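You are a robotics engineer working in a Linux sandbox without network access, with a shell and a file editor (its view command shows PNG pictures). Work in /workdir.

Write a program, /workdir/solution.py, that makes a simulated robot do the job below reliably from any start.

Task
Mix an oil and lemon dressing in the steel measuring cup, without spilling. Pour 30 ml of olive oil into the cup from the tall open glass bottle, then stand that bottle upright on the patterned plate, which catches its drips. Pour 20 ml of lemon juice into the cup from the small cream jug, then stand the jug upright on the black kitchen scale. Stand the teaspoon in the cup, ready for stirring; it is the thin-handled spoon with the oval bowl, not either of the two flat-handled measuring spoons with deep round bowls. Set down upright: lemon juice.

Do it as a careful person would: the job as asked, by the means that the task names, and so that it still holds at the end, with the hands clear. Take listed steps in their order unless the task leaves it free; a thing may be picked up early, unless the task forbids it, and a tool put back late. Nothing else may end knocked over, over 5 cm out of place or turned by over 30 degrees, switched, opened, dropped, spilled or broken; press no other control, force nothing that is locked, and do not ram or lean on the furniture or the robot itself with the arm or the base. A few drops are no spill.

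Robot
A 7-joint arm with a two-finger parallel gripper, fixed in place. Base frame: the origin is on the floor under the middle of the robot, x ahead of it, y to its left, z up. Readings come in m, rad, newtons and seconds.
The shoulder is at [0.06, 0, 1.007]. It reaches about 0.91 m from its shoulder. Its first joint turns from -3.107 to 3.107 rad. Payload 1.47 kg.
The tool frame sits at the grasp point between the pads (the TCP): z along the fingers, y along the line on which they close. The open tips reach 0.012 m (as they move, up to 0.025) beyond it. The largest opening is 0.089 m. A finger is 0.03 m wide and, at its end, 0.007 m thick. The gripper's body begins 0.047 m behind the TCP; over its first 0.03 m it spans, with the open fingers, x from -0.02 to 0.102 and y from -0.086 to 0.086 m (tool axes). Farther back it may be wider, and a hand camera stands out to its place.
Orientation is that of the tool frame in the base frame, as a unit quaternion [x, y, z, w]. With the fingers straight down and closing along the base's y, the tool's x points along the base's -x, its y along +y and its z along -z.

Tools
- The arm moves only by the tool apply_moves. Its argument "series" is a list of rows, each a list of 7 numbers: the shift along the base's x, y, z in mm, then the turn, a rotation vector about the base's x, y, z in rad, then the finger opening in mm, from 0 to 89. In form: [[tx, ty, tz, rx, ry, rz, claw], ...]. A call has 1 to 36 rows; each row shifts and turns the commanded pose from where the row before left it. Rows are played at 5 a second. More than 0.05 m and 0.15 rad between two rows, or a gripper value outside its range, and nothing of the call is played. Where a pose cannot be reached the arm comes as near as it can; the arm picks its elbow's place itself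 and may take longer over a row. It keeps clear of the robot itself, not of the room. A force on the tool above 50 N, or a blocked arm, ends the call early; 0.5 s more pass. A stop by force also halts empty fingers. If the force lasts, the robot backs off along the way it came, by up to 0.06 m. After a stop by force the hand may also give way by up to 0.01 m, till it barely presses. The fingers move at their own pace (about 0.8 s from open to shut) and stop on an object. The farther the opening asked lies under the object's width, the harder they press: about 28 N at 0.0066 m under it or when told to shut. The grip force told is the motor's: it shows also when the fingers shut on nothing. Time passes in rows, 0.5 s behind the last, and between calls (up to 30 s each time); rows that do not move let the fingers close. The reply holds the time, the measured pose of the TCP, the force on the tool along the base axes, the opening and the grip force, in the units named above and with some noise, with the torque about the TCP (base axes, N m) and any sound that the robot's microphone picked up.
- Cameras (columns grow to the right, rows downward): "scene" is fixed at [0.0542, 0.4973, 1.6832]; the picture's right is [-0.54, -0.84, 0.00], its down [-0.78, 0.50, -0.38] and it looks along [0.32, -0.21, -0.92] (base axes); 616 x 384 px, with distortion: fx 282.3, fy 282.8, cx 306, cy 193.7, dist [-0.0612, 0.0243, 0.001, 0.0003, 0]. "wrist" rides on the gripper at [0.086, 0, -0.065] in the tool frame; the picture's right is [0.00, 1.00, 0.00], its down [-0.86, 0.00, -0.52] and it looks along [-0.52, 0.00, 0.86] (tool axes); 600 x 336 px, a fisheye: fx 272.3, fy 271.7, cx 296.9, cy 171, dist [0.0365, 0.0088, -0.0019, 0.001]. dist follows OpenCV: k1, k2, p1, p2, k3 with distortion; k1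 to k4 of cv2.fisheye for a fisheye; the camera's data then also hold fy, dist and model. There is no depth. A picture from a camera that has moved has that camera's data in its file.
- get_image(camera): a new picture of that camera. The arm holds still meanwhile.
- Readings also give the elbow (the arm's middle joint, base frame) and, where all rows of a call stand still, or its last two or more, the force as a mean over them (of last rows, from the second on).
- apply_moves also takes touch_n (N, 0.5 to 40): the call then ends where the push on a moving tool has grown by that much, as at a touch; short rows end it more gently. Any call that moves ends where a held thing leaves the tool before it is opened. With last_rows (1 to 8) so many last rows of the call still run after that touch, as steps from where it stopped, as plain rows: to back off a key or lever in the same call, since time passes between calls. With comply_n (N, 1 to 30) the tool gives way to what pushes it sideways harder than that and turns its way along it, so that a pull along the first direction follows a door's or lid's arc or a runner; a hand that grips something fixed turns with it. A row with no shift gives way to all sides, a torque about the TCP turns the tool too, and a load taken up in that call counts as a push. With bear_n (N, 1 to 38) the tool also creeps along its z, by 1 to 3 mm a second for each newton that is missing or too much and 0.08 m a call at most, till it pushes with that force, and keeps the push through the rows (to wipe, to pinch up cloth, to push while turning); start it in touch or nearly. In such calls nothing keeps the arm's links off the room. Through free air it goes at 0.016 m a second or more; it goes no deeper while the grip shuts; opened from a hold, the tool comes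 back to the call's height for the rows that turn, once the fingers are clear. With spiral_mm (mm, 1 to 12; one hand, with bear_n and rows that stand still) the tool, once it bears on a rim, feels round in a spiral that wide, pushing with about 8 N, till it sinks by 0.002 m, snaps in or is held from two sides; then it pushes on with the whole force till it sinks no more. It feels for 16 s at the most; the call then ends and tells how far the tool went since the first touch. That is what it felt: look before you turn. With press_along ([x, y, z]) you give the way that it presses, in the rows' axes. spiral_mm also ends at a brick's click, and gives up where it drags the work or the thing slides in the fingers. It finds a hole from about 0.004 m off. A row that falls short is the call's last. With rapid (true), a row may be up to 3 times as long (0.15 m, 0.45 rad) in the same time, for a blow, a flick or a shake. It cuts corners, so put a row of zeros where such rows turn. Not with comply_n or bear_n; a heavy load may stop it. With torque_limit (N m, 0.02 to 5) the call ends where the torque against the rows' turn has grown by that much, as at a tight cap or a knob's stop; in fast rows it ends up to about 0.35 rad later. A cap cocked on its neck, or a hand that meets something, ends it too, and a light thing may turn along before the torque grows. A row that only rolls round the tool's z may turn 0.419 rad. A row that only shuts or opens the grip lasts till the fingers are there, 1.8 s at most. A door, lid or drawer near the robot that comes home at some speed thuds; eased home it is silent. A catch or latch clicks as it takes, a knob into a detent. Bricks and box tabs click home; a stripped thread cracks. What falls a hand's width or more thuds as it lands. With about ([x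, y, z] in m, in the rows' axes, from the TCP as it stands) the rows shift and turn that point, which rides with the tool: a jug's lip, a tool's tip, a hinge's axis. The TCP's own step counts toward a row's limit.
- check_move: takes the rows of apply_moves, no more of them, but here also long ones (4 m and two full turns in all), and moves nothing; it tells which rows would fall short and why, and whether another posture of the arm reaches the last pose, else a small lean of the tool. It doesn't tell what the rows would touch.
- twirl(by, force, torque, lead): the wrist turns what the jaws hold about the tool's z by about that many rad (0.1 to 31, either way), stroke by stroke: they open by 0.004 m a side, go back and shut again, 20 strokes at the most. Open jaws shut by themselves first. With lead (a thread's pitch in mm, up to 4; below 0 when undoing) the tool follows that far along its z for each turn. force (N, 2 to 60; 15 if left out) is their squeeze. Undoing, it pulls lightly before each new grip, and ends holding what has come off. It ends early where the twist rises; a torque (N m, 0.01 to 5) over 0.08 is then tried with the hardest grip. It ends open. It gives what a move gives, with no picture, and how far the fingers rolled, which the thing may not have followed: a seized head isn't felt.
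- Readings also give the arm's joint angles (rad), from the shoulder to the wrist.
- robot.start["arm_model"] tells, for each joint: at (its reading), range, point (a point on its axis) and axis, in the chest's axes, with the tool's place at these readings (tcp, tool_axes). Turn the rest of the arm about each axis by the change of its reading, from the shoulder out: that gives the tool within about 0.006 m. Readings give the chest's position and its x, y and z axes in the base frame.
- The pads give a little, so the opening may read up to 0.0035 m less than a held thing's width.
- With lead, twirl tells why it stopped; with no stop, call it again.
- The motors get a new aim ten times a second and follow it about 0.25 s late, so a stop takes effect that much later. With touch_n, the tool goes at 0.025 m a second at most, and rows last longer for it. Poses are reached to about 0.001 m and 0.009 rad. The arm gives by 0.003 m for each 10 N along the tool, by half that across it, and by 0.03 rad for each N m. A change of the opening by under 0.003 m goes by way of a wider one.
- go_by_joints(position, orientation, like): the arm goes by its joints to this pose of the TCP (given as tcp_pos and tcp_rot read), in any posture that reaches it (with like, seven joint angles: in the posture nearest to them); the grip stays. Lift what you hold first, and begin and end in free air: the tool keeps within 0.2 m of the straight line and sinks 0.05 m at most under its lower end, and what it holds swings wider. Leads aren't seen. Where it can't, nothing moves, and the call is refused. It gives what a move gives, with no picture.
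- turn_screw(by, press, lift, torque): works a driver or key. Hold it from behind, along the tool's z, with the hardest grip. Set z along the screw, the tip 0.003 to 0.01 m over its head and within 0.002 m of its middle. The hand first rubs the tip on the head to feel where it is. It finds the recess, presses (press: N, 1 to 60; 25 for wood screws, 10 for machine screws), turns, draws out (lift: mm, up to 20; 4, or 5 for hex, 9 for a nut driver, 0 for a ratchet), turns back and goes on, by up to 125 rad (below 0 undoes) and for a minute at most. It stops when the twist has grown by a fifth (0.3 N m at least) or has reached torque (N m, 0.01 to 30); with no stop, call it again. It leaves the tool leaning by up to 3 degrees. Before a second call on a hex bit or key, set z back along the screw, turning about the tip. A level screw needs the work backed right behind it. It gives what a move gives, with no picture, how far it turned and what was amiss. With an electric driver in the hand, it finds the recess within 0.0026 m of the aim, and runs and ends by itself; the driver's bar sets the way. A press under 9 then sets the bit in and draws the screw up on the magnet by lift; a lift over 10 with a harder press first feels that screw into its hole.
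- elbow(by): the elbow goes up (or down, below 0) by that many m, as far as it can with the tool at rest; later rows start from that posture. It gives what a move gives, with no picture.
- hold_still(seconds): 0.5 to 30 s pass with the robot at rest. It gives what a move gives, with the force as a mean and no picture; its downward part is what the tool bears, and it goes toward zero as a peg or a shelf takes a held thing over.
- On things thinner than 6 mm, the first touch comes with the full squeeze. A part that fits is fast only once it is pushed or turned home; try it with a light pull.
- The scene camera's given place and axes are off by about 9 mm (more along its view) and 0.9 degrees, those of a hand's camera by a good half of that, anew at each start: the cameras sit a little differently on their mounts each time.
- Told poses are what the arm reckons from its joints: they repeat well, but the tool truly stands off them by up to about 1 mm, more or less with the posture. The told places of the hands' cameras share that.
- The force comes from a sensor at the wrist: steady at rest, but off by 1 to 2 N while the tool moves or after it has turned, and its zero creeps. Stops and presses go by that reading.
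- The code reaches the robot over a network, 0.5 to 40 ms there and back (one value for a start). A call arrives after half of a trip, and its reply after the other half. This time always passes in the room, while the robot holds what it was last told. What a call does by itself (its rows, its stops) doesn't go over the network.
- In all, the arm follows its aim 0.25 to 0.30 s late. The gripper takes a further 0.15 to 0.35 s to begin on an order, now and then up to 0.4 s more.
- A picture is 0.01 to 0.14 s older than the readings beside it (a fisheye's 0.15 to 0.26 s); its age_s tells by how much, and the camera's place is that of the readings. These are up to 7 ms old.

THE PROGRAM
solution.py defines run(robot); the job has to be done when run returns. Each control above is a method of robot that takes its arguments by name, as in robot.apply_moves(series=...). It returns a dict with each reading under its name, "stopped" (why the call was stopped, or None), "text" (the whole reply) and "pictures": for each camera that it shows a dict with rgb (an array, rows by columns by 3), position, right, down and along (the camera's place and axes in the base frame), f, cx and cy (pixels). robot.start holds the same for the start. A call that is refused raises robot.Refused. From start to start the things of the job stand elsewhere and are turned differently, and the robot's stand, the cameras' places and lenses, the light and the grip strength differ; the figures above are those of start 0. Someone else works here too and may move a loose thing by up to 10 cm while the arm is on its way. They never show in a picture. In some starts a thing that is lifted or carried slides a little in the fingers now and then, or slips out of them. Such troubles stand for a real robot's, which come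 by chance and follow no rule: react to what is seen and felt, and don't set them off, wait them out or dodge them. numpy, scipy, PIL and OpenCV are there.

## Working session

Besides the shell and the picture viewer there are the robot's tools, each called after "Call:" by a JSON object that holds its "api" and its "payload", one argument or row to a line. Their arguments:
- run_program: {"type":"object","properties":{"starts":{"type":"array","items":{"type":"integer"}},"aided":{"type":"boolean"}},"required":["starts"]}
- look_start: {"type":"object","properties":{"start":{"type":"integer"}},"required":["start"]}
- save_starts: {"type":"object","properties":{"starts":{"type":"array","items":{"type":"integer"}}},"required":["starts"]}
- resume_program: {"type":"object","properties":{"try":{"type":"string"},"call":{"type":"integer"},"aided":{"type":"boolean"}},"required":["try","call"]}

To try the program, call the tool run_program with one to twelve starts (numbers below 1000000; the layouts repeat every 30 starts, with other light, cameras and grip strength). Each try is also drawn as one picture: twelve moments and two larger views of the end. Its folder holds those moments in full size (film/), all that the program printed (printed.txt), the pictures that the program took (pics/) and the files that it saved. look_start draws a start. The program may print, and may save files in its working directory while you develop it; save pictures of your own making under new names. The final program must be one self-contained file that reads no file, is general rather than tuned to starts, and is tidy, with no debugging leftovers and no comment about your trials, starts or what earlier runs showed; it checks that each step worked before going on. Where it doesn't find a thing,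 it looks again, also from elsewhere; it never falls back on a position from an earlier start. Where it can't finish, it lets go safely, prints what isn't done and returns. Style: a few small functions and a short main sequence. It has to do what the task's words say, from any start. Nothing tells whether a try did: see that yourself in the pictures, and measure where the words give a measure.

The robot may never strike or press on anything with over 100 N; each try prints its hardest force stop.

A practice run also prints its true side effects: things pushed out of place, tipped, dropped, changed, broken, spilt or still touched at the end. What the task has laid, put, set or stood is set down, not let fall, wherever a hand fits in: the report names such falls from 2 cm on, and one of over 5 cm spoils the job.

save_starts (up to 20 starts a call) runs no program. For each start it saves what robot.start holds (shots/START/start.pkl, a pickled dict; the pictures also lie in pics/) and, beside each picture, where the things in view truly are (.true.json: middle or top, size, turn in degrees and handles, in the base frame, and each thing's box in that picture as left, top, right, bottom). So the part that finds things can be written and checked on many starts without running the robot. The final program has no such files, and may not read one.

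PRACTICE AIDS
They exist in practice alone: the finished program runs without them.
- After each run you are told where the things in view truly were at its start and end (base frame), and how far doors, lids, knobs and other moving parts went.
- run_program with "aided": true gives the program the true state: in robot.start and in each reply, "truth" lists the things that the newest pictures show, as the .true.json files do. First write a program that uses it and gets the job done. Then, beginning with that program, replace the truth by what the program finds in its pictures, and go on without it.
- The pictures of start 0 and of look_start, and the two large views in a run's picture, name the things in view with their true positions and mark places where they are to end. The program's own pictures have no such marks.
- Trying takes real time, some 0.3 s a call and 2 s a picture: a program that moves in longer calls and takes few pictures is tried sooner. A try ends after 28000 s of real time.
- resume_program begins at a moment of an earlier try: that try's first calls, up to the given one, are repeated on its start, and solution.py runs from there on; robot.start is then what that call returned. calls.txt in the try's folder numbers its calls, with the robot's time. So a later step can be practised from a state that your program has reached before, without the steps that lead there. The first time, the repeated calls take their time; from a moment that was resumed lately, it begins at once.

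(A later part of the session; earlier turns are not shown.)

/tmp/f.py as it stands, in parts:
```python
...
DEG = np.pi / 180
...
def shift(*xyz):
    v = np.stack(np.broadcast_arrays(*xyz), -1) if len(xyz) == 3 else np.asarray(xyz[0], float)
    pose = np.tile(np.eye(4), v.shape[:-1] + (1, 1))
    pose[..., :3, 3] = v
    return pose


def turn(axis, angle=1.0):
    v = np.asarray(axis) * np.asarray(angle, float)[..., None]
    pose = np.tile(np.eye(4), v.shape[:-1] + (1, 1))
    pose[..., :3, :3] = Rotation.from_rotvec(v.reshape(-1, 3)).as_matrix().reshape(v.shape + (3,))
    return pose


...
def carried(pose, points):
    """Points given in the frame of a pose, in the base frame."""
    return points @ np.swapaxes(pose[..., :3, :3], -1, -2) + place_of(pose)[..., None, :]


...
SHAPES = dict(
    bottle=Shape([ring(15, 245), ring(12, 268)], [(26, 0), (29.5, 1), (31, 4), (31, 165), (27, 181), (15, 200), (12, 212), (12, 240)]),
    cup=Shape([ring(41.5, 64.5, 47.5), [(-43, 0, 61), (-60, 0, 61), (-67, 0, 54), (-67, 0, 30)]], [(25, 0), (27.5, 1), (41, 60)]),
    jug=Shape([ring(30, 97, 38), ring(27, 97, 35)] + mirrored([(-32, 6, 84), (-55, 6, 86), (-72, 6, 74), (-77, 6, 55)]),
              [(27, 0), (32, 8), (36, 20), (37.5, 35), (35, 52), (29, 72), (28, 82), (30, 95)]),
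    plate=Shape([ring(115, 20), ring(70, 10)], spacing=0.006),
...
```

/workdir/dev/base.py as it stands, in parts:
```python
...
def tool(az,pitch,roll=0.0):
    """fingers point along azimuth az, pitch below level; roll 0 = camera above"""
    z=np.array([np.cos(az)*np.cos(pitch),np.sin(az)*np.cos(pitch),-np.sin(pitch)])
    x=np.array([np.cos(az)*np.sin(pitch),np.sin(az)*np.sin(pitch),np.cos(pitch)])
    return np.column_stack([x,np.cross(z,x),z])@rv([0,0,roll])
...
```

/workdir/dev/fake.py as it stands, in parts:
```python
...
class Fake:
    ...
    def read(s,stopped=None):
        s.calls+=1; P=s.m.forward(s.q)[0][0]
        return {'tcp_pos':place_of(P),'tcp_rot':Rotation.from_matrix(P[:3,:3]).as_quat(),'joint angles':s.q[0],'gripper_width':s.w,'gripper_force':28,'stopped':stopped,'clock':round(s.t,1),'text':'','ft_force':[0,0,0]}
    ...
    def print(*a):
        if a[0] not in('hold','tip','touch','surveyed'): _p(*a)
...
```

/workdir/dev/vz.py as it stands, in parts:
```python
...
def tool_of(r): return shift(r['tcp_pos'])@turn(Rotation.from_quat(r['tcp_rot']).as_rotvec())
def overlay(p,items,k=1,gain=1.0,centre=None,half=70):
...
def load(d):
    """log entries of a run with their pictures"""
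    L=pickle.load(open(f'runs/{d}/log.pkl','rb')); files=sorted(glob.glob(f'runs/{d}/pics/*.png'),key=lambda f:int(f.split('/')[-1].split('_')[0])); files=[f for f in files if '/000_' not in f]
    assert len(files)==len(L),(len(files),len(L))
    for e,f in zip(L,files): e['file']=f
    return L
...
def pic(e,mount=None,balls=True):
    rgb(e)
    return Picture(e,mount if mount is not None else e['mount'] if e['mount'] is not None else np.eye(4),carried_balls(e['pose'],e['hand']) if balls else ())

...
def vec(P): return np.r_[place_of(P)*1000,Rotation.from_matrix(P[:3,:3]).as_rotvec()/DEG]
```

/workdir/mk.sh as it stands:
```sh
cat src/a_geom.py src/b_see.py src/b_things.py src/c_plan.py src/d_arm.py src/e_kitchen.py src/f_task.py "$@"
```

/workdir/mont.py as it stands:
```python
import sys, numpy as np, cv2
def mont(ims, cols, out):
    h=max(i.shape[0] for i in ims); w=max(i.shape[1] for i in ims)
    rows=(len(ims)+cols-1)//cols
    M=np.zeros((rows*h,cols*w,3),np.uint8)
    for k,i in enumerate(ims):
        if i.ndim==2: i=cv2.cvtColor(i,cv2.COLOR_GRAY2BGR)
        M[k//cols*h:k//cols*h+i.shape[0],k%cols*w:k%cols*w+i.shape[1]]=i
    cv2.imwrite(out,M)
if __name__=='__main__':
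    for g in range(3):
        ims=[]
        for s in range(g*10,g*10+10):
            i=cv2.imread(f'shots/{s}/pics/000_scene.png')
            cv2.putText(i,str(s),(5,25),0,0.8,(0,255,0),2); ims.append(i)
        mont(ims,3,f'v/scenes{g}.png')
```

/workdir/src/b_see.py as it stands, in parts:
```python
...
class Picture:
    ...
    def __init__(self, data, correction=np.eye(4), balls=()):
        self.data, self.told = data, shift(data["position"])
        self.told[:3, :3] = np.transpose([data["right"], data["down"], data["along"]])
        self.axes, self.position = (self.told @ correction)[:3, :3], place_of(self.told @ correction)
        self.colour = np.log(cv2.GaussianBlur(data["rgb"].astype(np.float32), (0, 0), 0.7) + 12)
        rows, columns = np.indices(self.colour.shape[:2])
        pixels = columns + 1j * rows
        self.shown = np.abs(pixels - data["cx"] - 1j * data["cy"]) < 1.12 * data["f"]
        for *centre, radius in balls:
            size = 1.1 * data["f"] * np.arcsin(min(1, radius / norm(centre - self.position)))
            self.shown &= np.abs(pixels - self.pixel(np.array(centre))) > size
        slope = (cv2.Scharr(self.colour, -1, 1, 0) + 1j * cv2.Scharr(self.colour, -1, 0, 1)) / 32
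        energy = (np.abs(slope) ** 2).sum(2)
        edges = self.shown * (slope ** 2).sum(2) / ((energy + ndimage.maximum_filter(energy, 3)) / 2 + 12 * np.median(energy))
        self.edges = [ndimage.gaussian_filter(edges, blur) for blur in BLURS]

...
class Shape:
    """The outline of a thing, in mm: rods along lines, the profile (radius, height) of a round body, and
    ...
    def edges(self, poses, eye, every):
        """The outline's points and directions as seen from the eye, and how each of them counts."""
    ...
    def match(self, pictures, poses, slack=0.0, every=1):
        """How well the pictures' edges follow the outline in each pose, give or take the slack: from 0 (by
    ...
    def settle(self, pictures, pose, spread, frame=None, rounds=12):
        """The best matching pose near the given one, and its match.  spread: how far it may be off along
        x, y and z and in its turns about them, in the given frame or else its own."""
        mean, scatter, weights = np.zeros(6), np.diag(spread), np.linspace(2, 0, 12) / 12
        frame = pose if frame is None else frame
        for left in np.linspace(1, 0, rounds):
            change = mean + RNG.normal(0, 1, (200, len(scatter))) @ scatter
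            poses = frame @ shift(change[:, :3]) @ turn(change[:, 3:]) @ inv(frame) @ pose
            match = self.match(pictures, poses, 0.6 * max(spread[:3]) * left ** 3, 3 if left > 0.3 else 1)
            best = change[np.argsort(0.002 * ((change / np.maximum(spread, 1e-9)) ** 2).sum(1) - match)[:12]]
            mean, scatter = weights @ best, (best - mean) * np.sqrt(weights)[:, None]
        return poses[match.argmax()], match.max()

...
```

```bash
cd /workdir; cat > /tmp/a.py <<'E'
exec(open('/workdir/dev/vz.py').read())
DB=pickle.load(open('dev/db.pkl','rb')); ims=[]; sh=SHAPES['jug']
for d,k in (('011_start1',4),('011_start4',-3),('011_start5',3),('011_start27',4)):
    E=[e for e in DB[d] if e['held']=='jug' and e['cam']=='wrist' and 'turn' not in e['tag']]; e=E[k]; p=pic(e,balls=False); tool=tool_of(e['read'])
    P=tool@inv(e['grip']); ims.append(overlay(p,[(sh,P,(0,255,0))],2,1.2)[150:,100:1100])
    if d[-1] in '15':
        p.data=dict(p.data,rgb=np.dstack([np.abs(p.edges[0])*255]*3)); ims.append(overlay(p,[(sh,P,(0,255,0))],2,1.2)[150:,100:1100])
mont(ims,2,'v/s.png')
E
python3 /tmp/a.py
```

```text
(no output)
```

View /workdir/v/s.png

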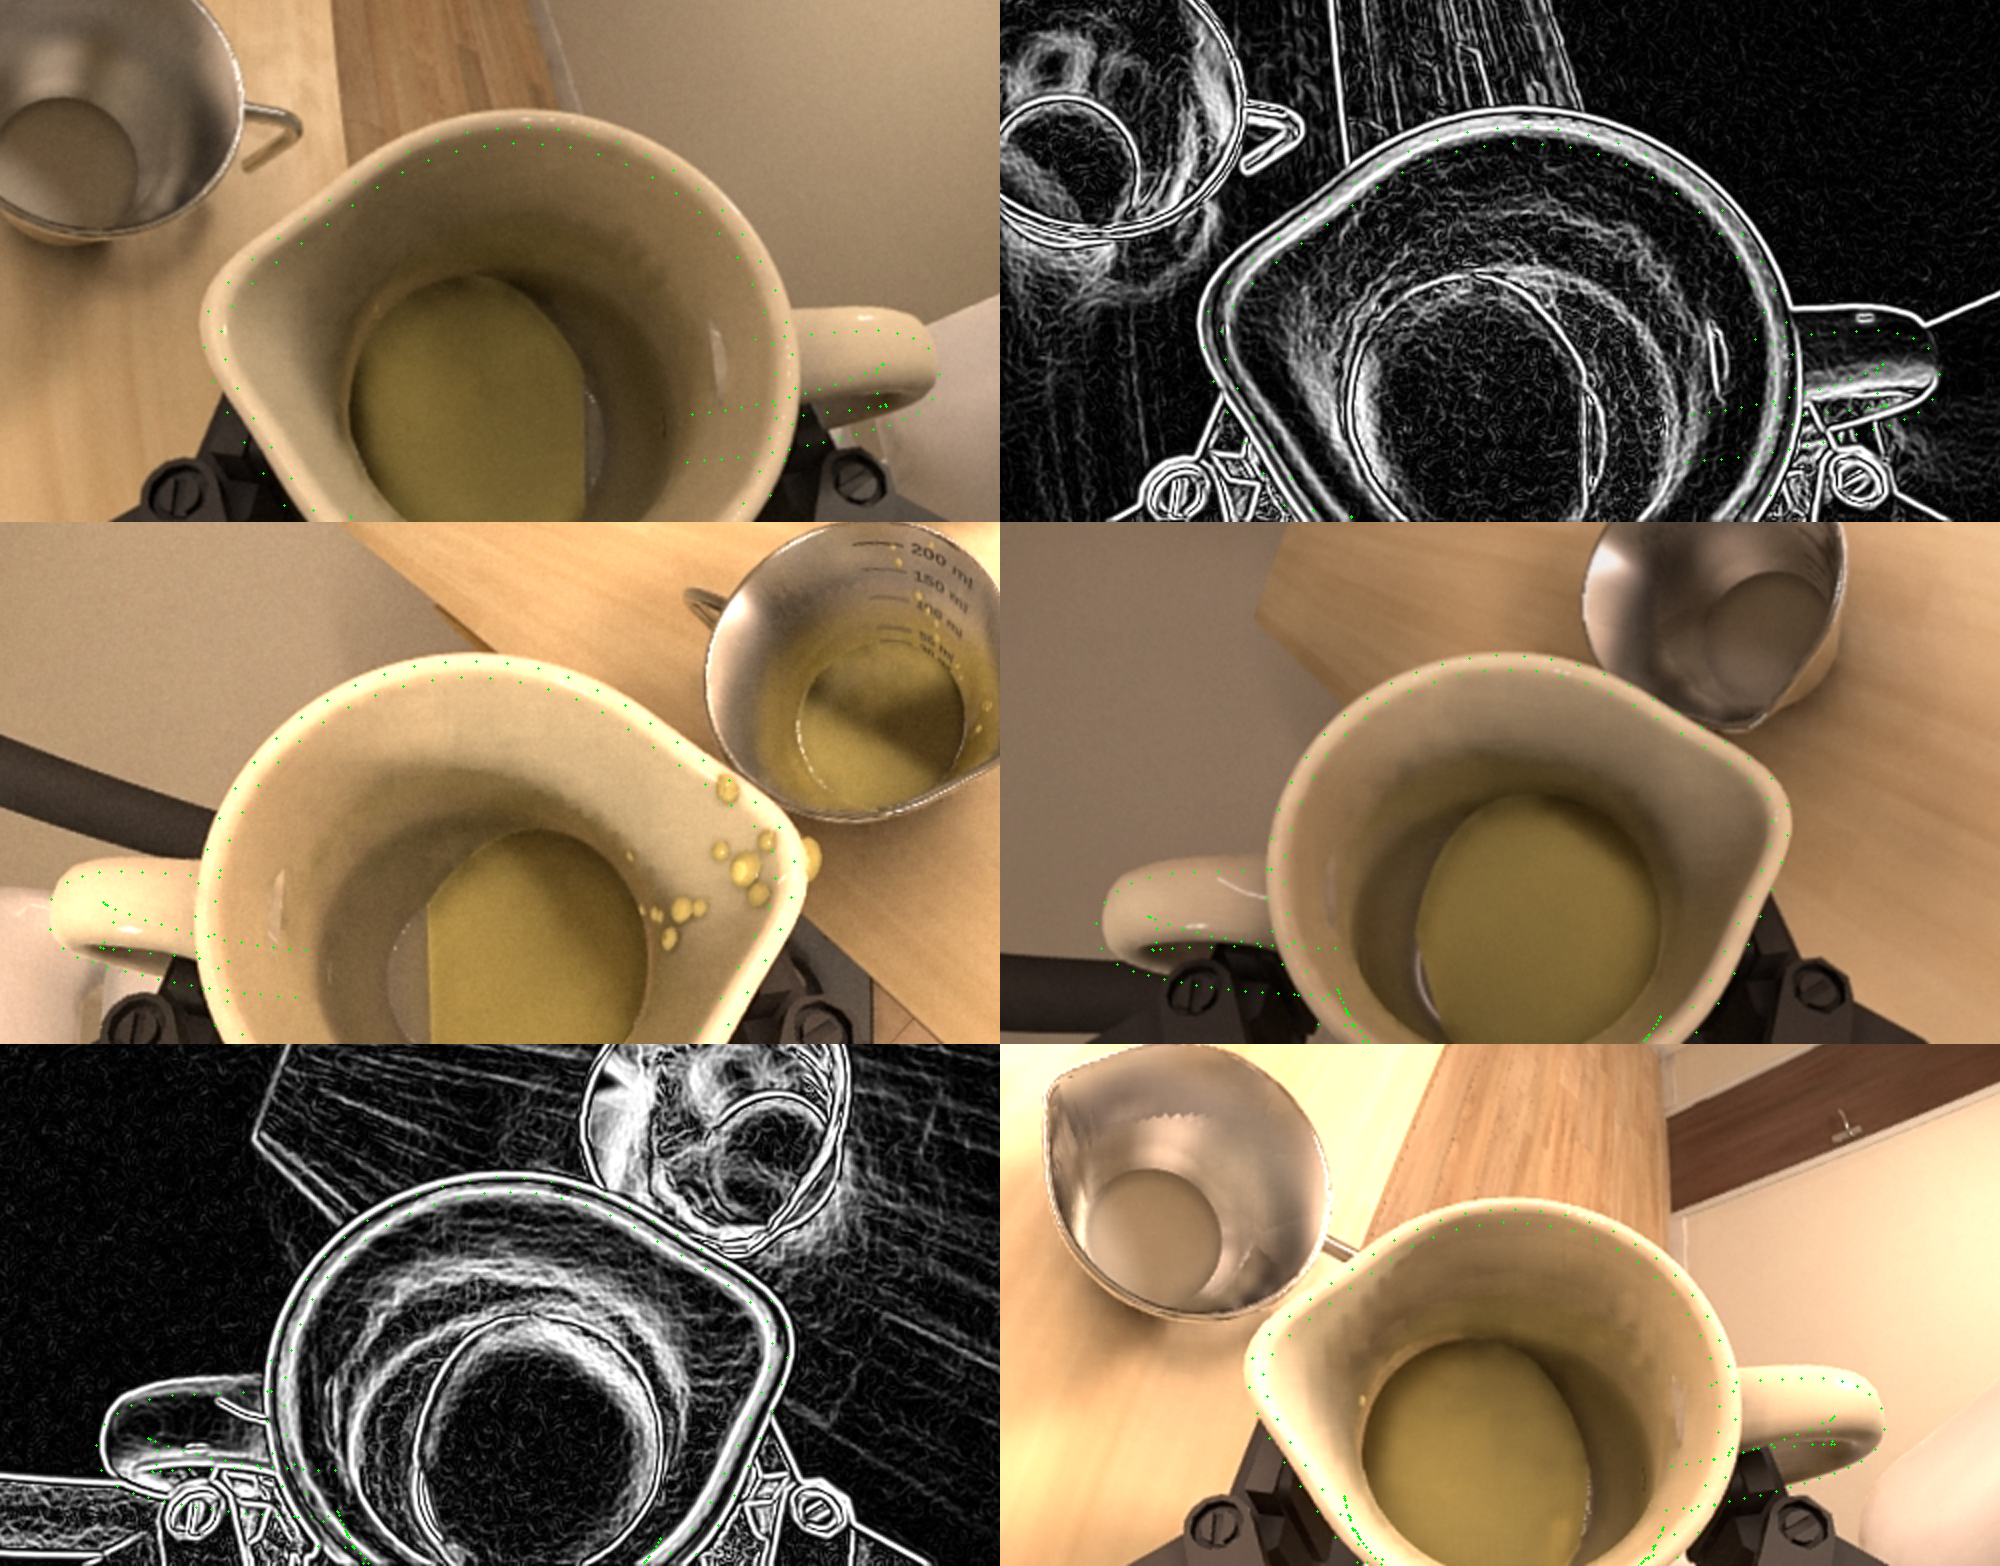

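```bash
cd /workdir; python3 - <<'E'
s=open('src/b_see.py').read()
s=s.replace("        edges = self.shown * (slope ** 2).sum(2) / ((energy + ndimage.maximum_filter(energy, 3)) / 2 + 12 * np.median(energy))\n",
"        crisp = np.maximum(0, 1 - ndimage.gaussian_filter(energy, 3) / (energy + 1e-12))\n        edges = 1.5 * self.shown * crisp * (slope ** 2).sum(2) / (energy + 12 * np.median(energy))\n")
s=s.replace("frame @ shift(change[:, :3]) @ turn(change[:, 3:]) @ inv(frame) @ pose","frame @ turn(change[:, 3:]) @ shift(change[:, :3]) @ inv(frame) @ pose")
open('src/b_see.py','w').write(s)
E
cat > dev/tune2.py <<'E'
exec(open('/workdir/dev/vz.py').read())
DB=pickle.load(open('dev/db.pkl','rb'))
A=np.array([0,7,14,24,36,52,90,135,180])
def make(p):
    r=p[:9]; z=np.interp(A,[0,24,60,180],[p[9],p[10],p[11],p[11]]); a=np.r_[-A[:0:-1],A]; 
    aa=np.linspace(-180,180,91); rr=interpolate.PchipInterpolator(a,np.r_[r[:0:-1],r])(aa); zz=np.interp(aa,a,np.r_[z[:0:-1],z])
    rim=np.c_[rr*np.cos(aa*DEG),rr*np.sin(aa*DEG),zz,0*aa]
    return Shape([rim,[(-42,0,p[12],p[15]),(-52,0,p[13],p[16]),(p[14],0,79,p[17]),(p[18],0,68,p[17]),(p[19],0,55,p[17])]],spacing=0.0015)
p=np.array([38.5,37.8,35.8,33.3,31.6,30.6,30.5,30.5,30.5,99.3,99.2,99.2,85.5,86,-64,5.7,5.7,5.7,-71,-70]); sig=np.array([.5]*9+[.6,.5,0]+[1.2,1.2,1.2,.5,.5,.5,1.2,1.2])
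C=[]
for d,L in DB.items():
    if d[:3]!='011': continue
    E=[e for e in L if e['held']=='jug' and e['cam']=='wrist' and 'turn' not in e['tag']]
    E=[e for e in E if abs(e['read']['gripper_width']-E[0]['read']['gripper_width'])<.0003][:5]
    P=[pic(e,balls=False) for e in E]
    # all pictures of a run in the tool frame
    for q,e in zip(P,E): T=inv(tool_of(e['read'])); q.position=carried(T,q.position[None])[0]; q.axes=T[:3,:3]@q.axes; q.colour=None
    C.append((d,P,inv(E[0]['grip'])))
for it in range(5):
    sh=make(p); R=[sh.settle(P,G,[.001,.001,.0005,.002,.002,.02],rounds=15) for _,P,G in C]; poses=[r[0] for r in R]
    off=np.array([vec(inv(c[2])@P) for c,P in zip(C,poses)]); print('match %.3f'%np.mean([x[1] for x in R]),'off',off.mean(0).round(2),off.std(0).round(2),flush=True)
    if it==4: break
    for sweep in range(2):
      for j in np.nonzero(sig)[0]:
        xs=np.linspace(-2,2,9)*sig[j]*0.8**(2*it+sweep); ys=[]
        for x in xs:
            q=p.copy(); q[j]+=x; s=make(q); ys.append(np.mean([s.match(c[1],P[None],.0003 if it==0 else 0)[0] for c,P in zip(C,poses)]))
        ys=np.array(ys); w=np.exp((ys-ys.max())/(0.25*(ys.max()-ys.min())+1e-9)); p[j]+=w@xs/w.sum()
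    print(p.round(2).tolist(),flush=True)
print(off.round(1),np.round([r[1] for r in R],2))
mont([overlay(c[1][-1],[(sh,P,(0,255,0))],1.6,1.2)[120:,60:900] for c,P in zip(C,poses)][:8],2,'v/s.png')
E
python3 dev/tune2.py
```

```text
match 0.316 off [-0.48 -0.11 -0.18 -0.01 -0.    0.27] [0.35 0.88 0.61 0.06 0.09 0.43]
[38.98, 37.88, 35.7, 32.98, 31.51, 31.02, 30.63, 30.55, 30.39, 99.32, 99.0, 99.2, 86.06, 85.7, -64.21, 5.73, 5.86, 5.63, -69.98, -69.16]
match 0.343 off [-0.39 -0.14 -0.01 -0.02 -0.05  0.07] [0.31 0.75 0.52 0.05 0.06 0.63]
[39.1, 37.9, 35.69, 32.87, 31.42, 31.07, 30.63, 30.54, 30.36, 99.35, 99.01, 99.2, 87.17, 85.72, -64.05, 6.1, 5.83, 5.62, -69.62, -68.47]
match 0.348 off [-0.42 -0.13  0.02  0.   -0.03  0.11] [0.33 0.74 0.49 0.06 0.04 0.64]
[39.12, 37.9, 35.67, 32.84, 31.38, 31.06, 30.65, 30.54, 30.35, 99.39, 99.05, 99.2, 87.73, 85.75, -63.89, 6.33, 5.85, 5.68, -69.58, -68.59]
match 0.352 off [-0.4  -0.23  0.09 -0.01 -0.   -0.01] [0.27 0.95 0.62 0.03 0.07 0.66]
[39.05, 37.9, 35.68, 32.84, 31.39, 31.11, 30.69, 30.52, 30.37, 99.25, 99.07, 99.2, 88.27, 85.87, -63.76, 6.47, 5.97, 5.74, -69.47, -68.37]
match 0.360 off [-0.4  -0.23  0.1  -0.   -0.01  0.13] [0.28 0.91 0.6  0.05 0.07 0.49]
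[[-0.4 -1.9  0.8 -0.1  0.   0.2]
 [-0.3  0.4  0.3  0.  -0.   0.9]
 [-0.4 -0.1 -0.2 -0.  -0.1  0.4]
 [-0.8 -0.5 -0.  -0.1 -0.   0.7]
 [-0.9 -0.5  0.2  0.  -0.   0.1]
 [-0.1 -0.5  0.1  0.  -0.  -0.2]
 [-0.5  0.4  0.6  0.1  0.  -0.2]
 [-0.3  0.5 -0.3 -0.   0.1 -0.7]
 [-0.4  1.3 -1.3 -0.   0.2 -0.5]
 [ 0.1 -1.5  0.9  0.1 -0.1  0.5]] [0.31 0.3  0.33 0.41 0.31 0.41 0.39 0.44 0.37 0.32]
```

View /workdir/v/s.png

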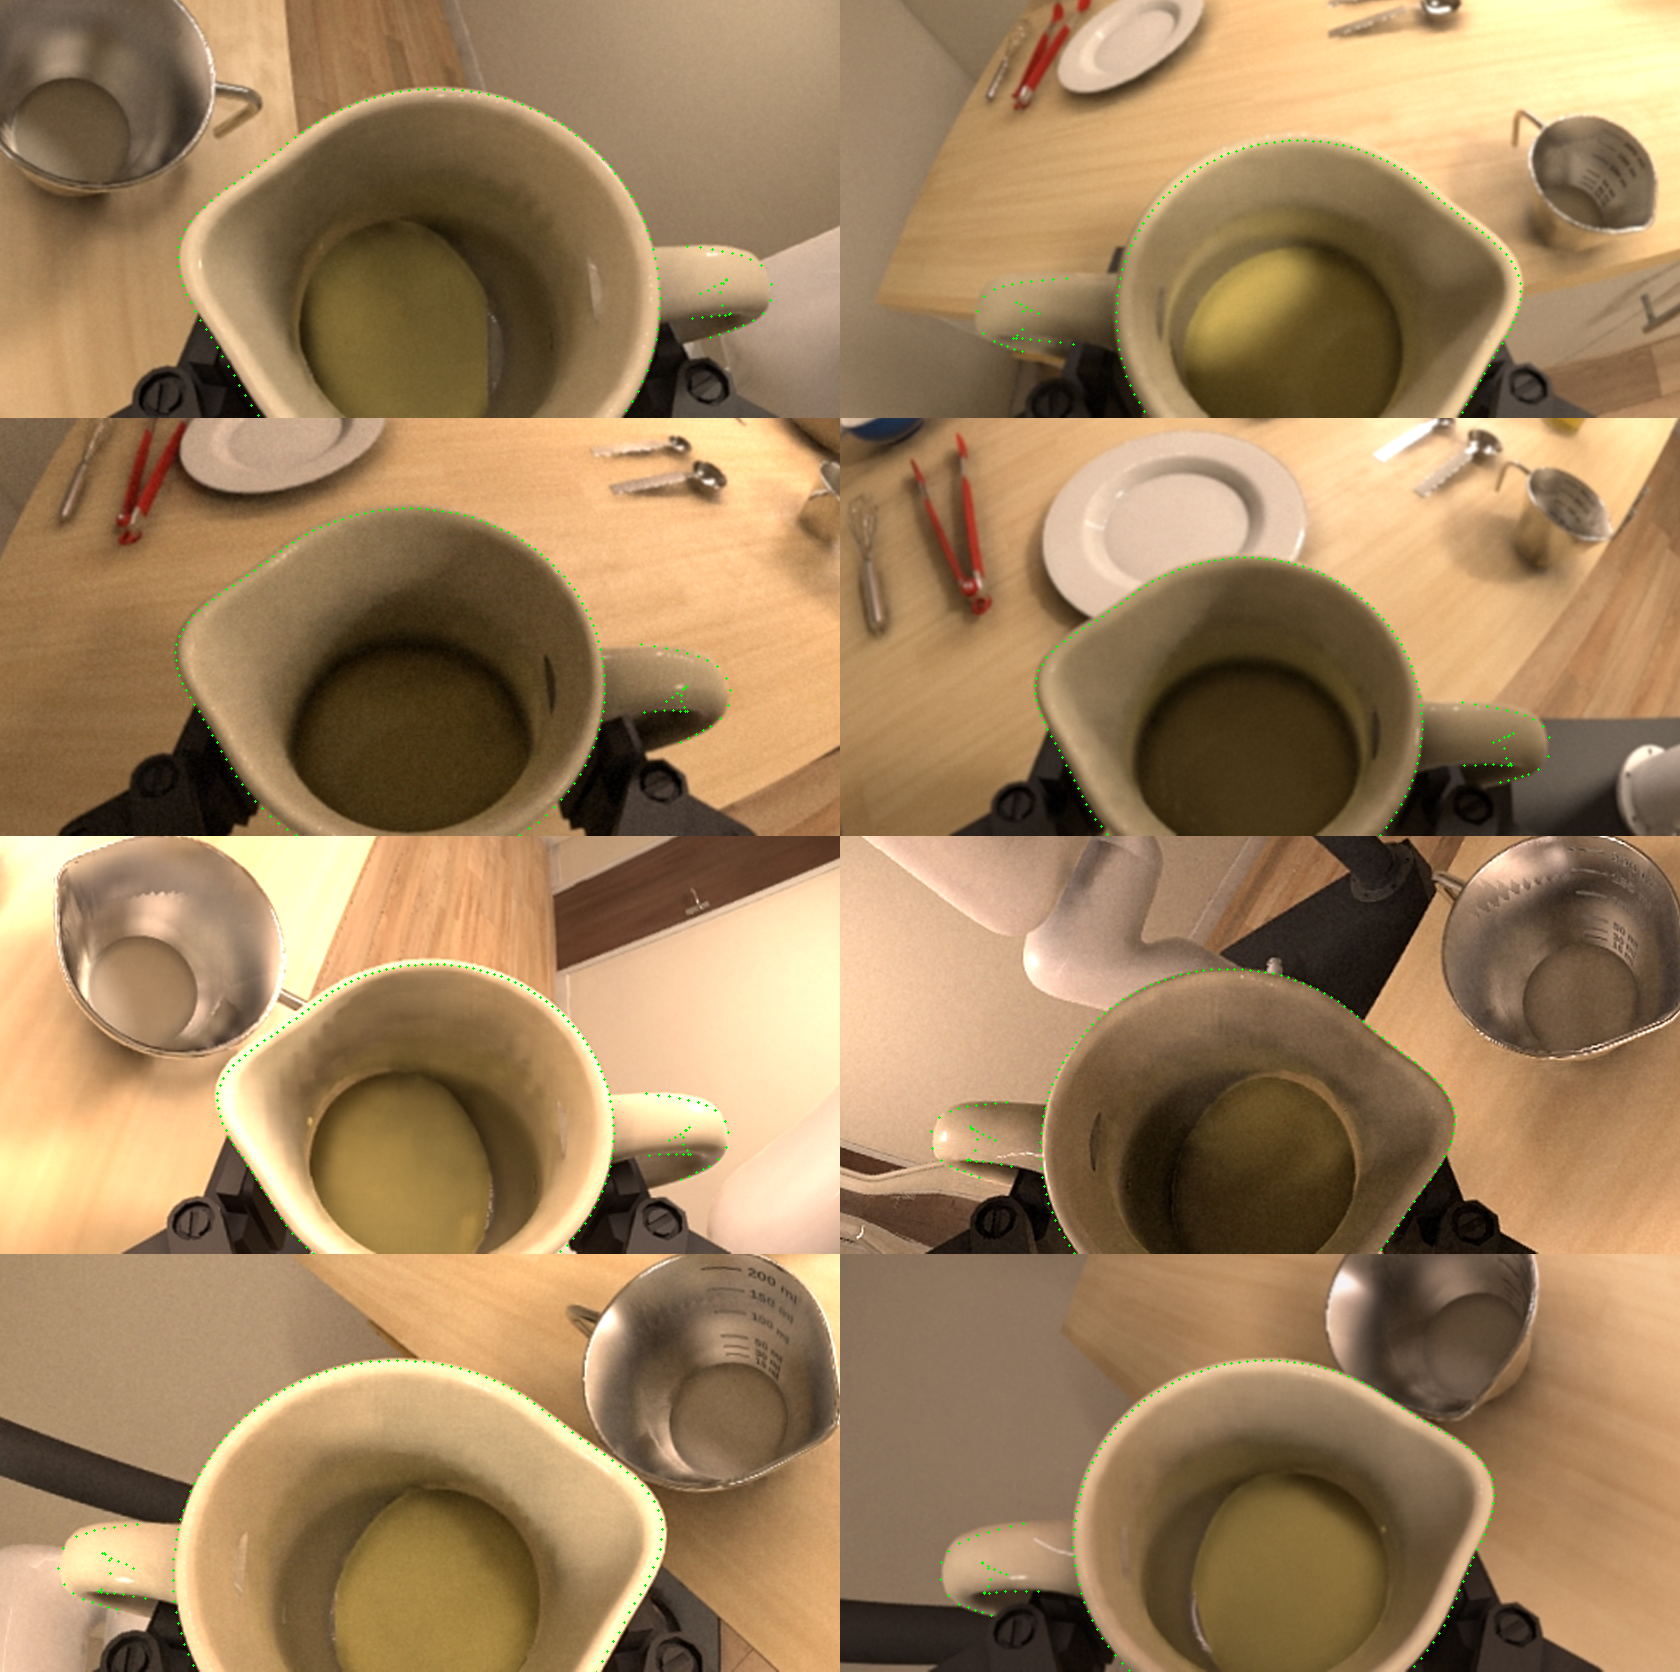

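```bash
cd /workdir && ls && ls src dev runs && wc -l src/*
```

```text
dev
mk.sh
mont.py
pics
rect.py
runs
shots
solution.py
src
start0
t1.py
t2.py
t3.py
t4.py
t5.py
v
vs.py
zoom.py
dev:
base.py
cal0.py
cal1.py
cal2.py
cal3.py
common.py
db.pkl
db.py
e1.py
e2.py
e3.py
e4.py
e5.py
e6.py
fake.py
ih.py
kin.py
log.py
lv.py
lv2.py
lv3.py
lv4.py
offl.py
ov.py
sh.py
sv.py
t_e4.py
t_id.py
t_ih.py
tune.py
tune2.py
vz.py
zc.py

runs:
003_start0
004_start0
005_start0
006_start0
007_start1
008_start1
008_start25
009_start10
009_start11
009_start13
009_start15
009_start2
009_start22
009_start27
009_start3
009_start4
009_start5
009_start7
009_start9
010_start0
010_start1
010_start10
010_start13
010_start15
010_start22
010_start27
010_start3
010_start4
010_start5
010_start7
010_start9
011_start1
011_start10
011_start15
011_start22
011_start27
011_start3
011_start4
011_start5
011_start7
011_start9

src:
a_geom.py
b_see.py
b_things.py
c_plan.py
d_arm.py
e_kitchen.py
f_task.py
   83 src/a_geom.py
  159 src/b_see.py
   40 src/b_things.py
  197 src/c_plan.py
   71 src/d_arm.py
  105 src/e_kitchen.py
  250 src/f_task.py
  905 total
```

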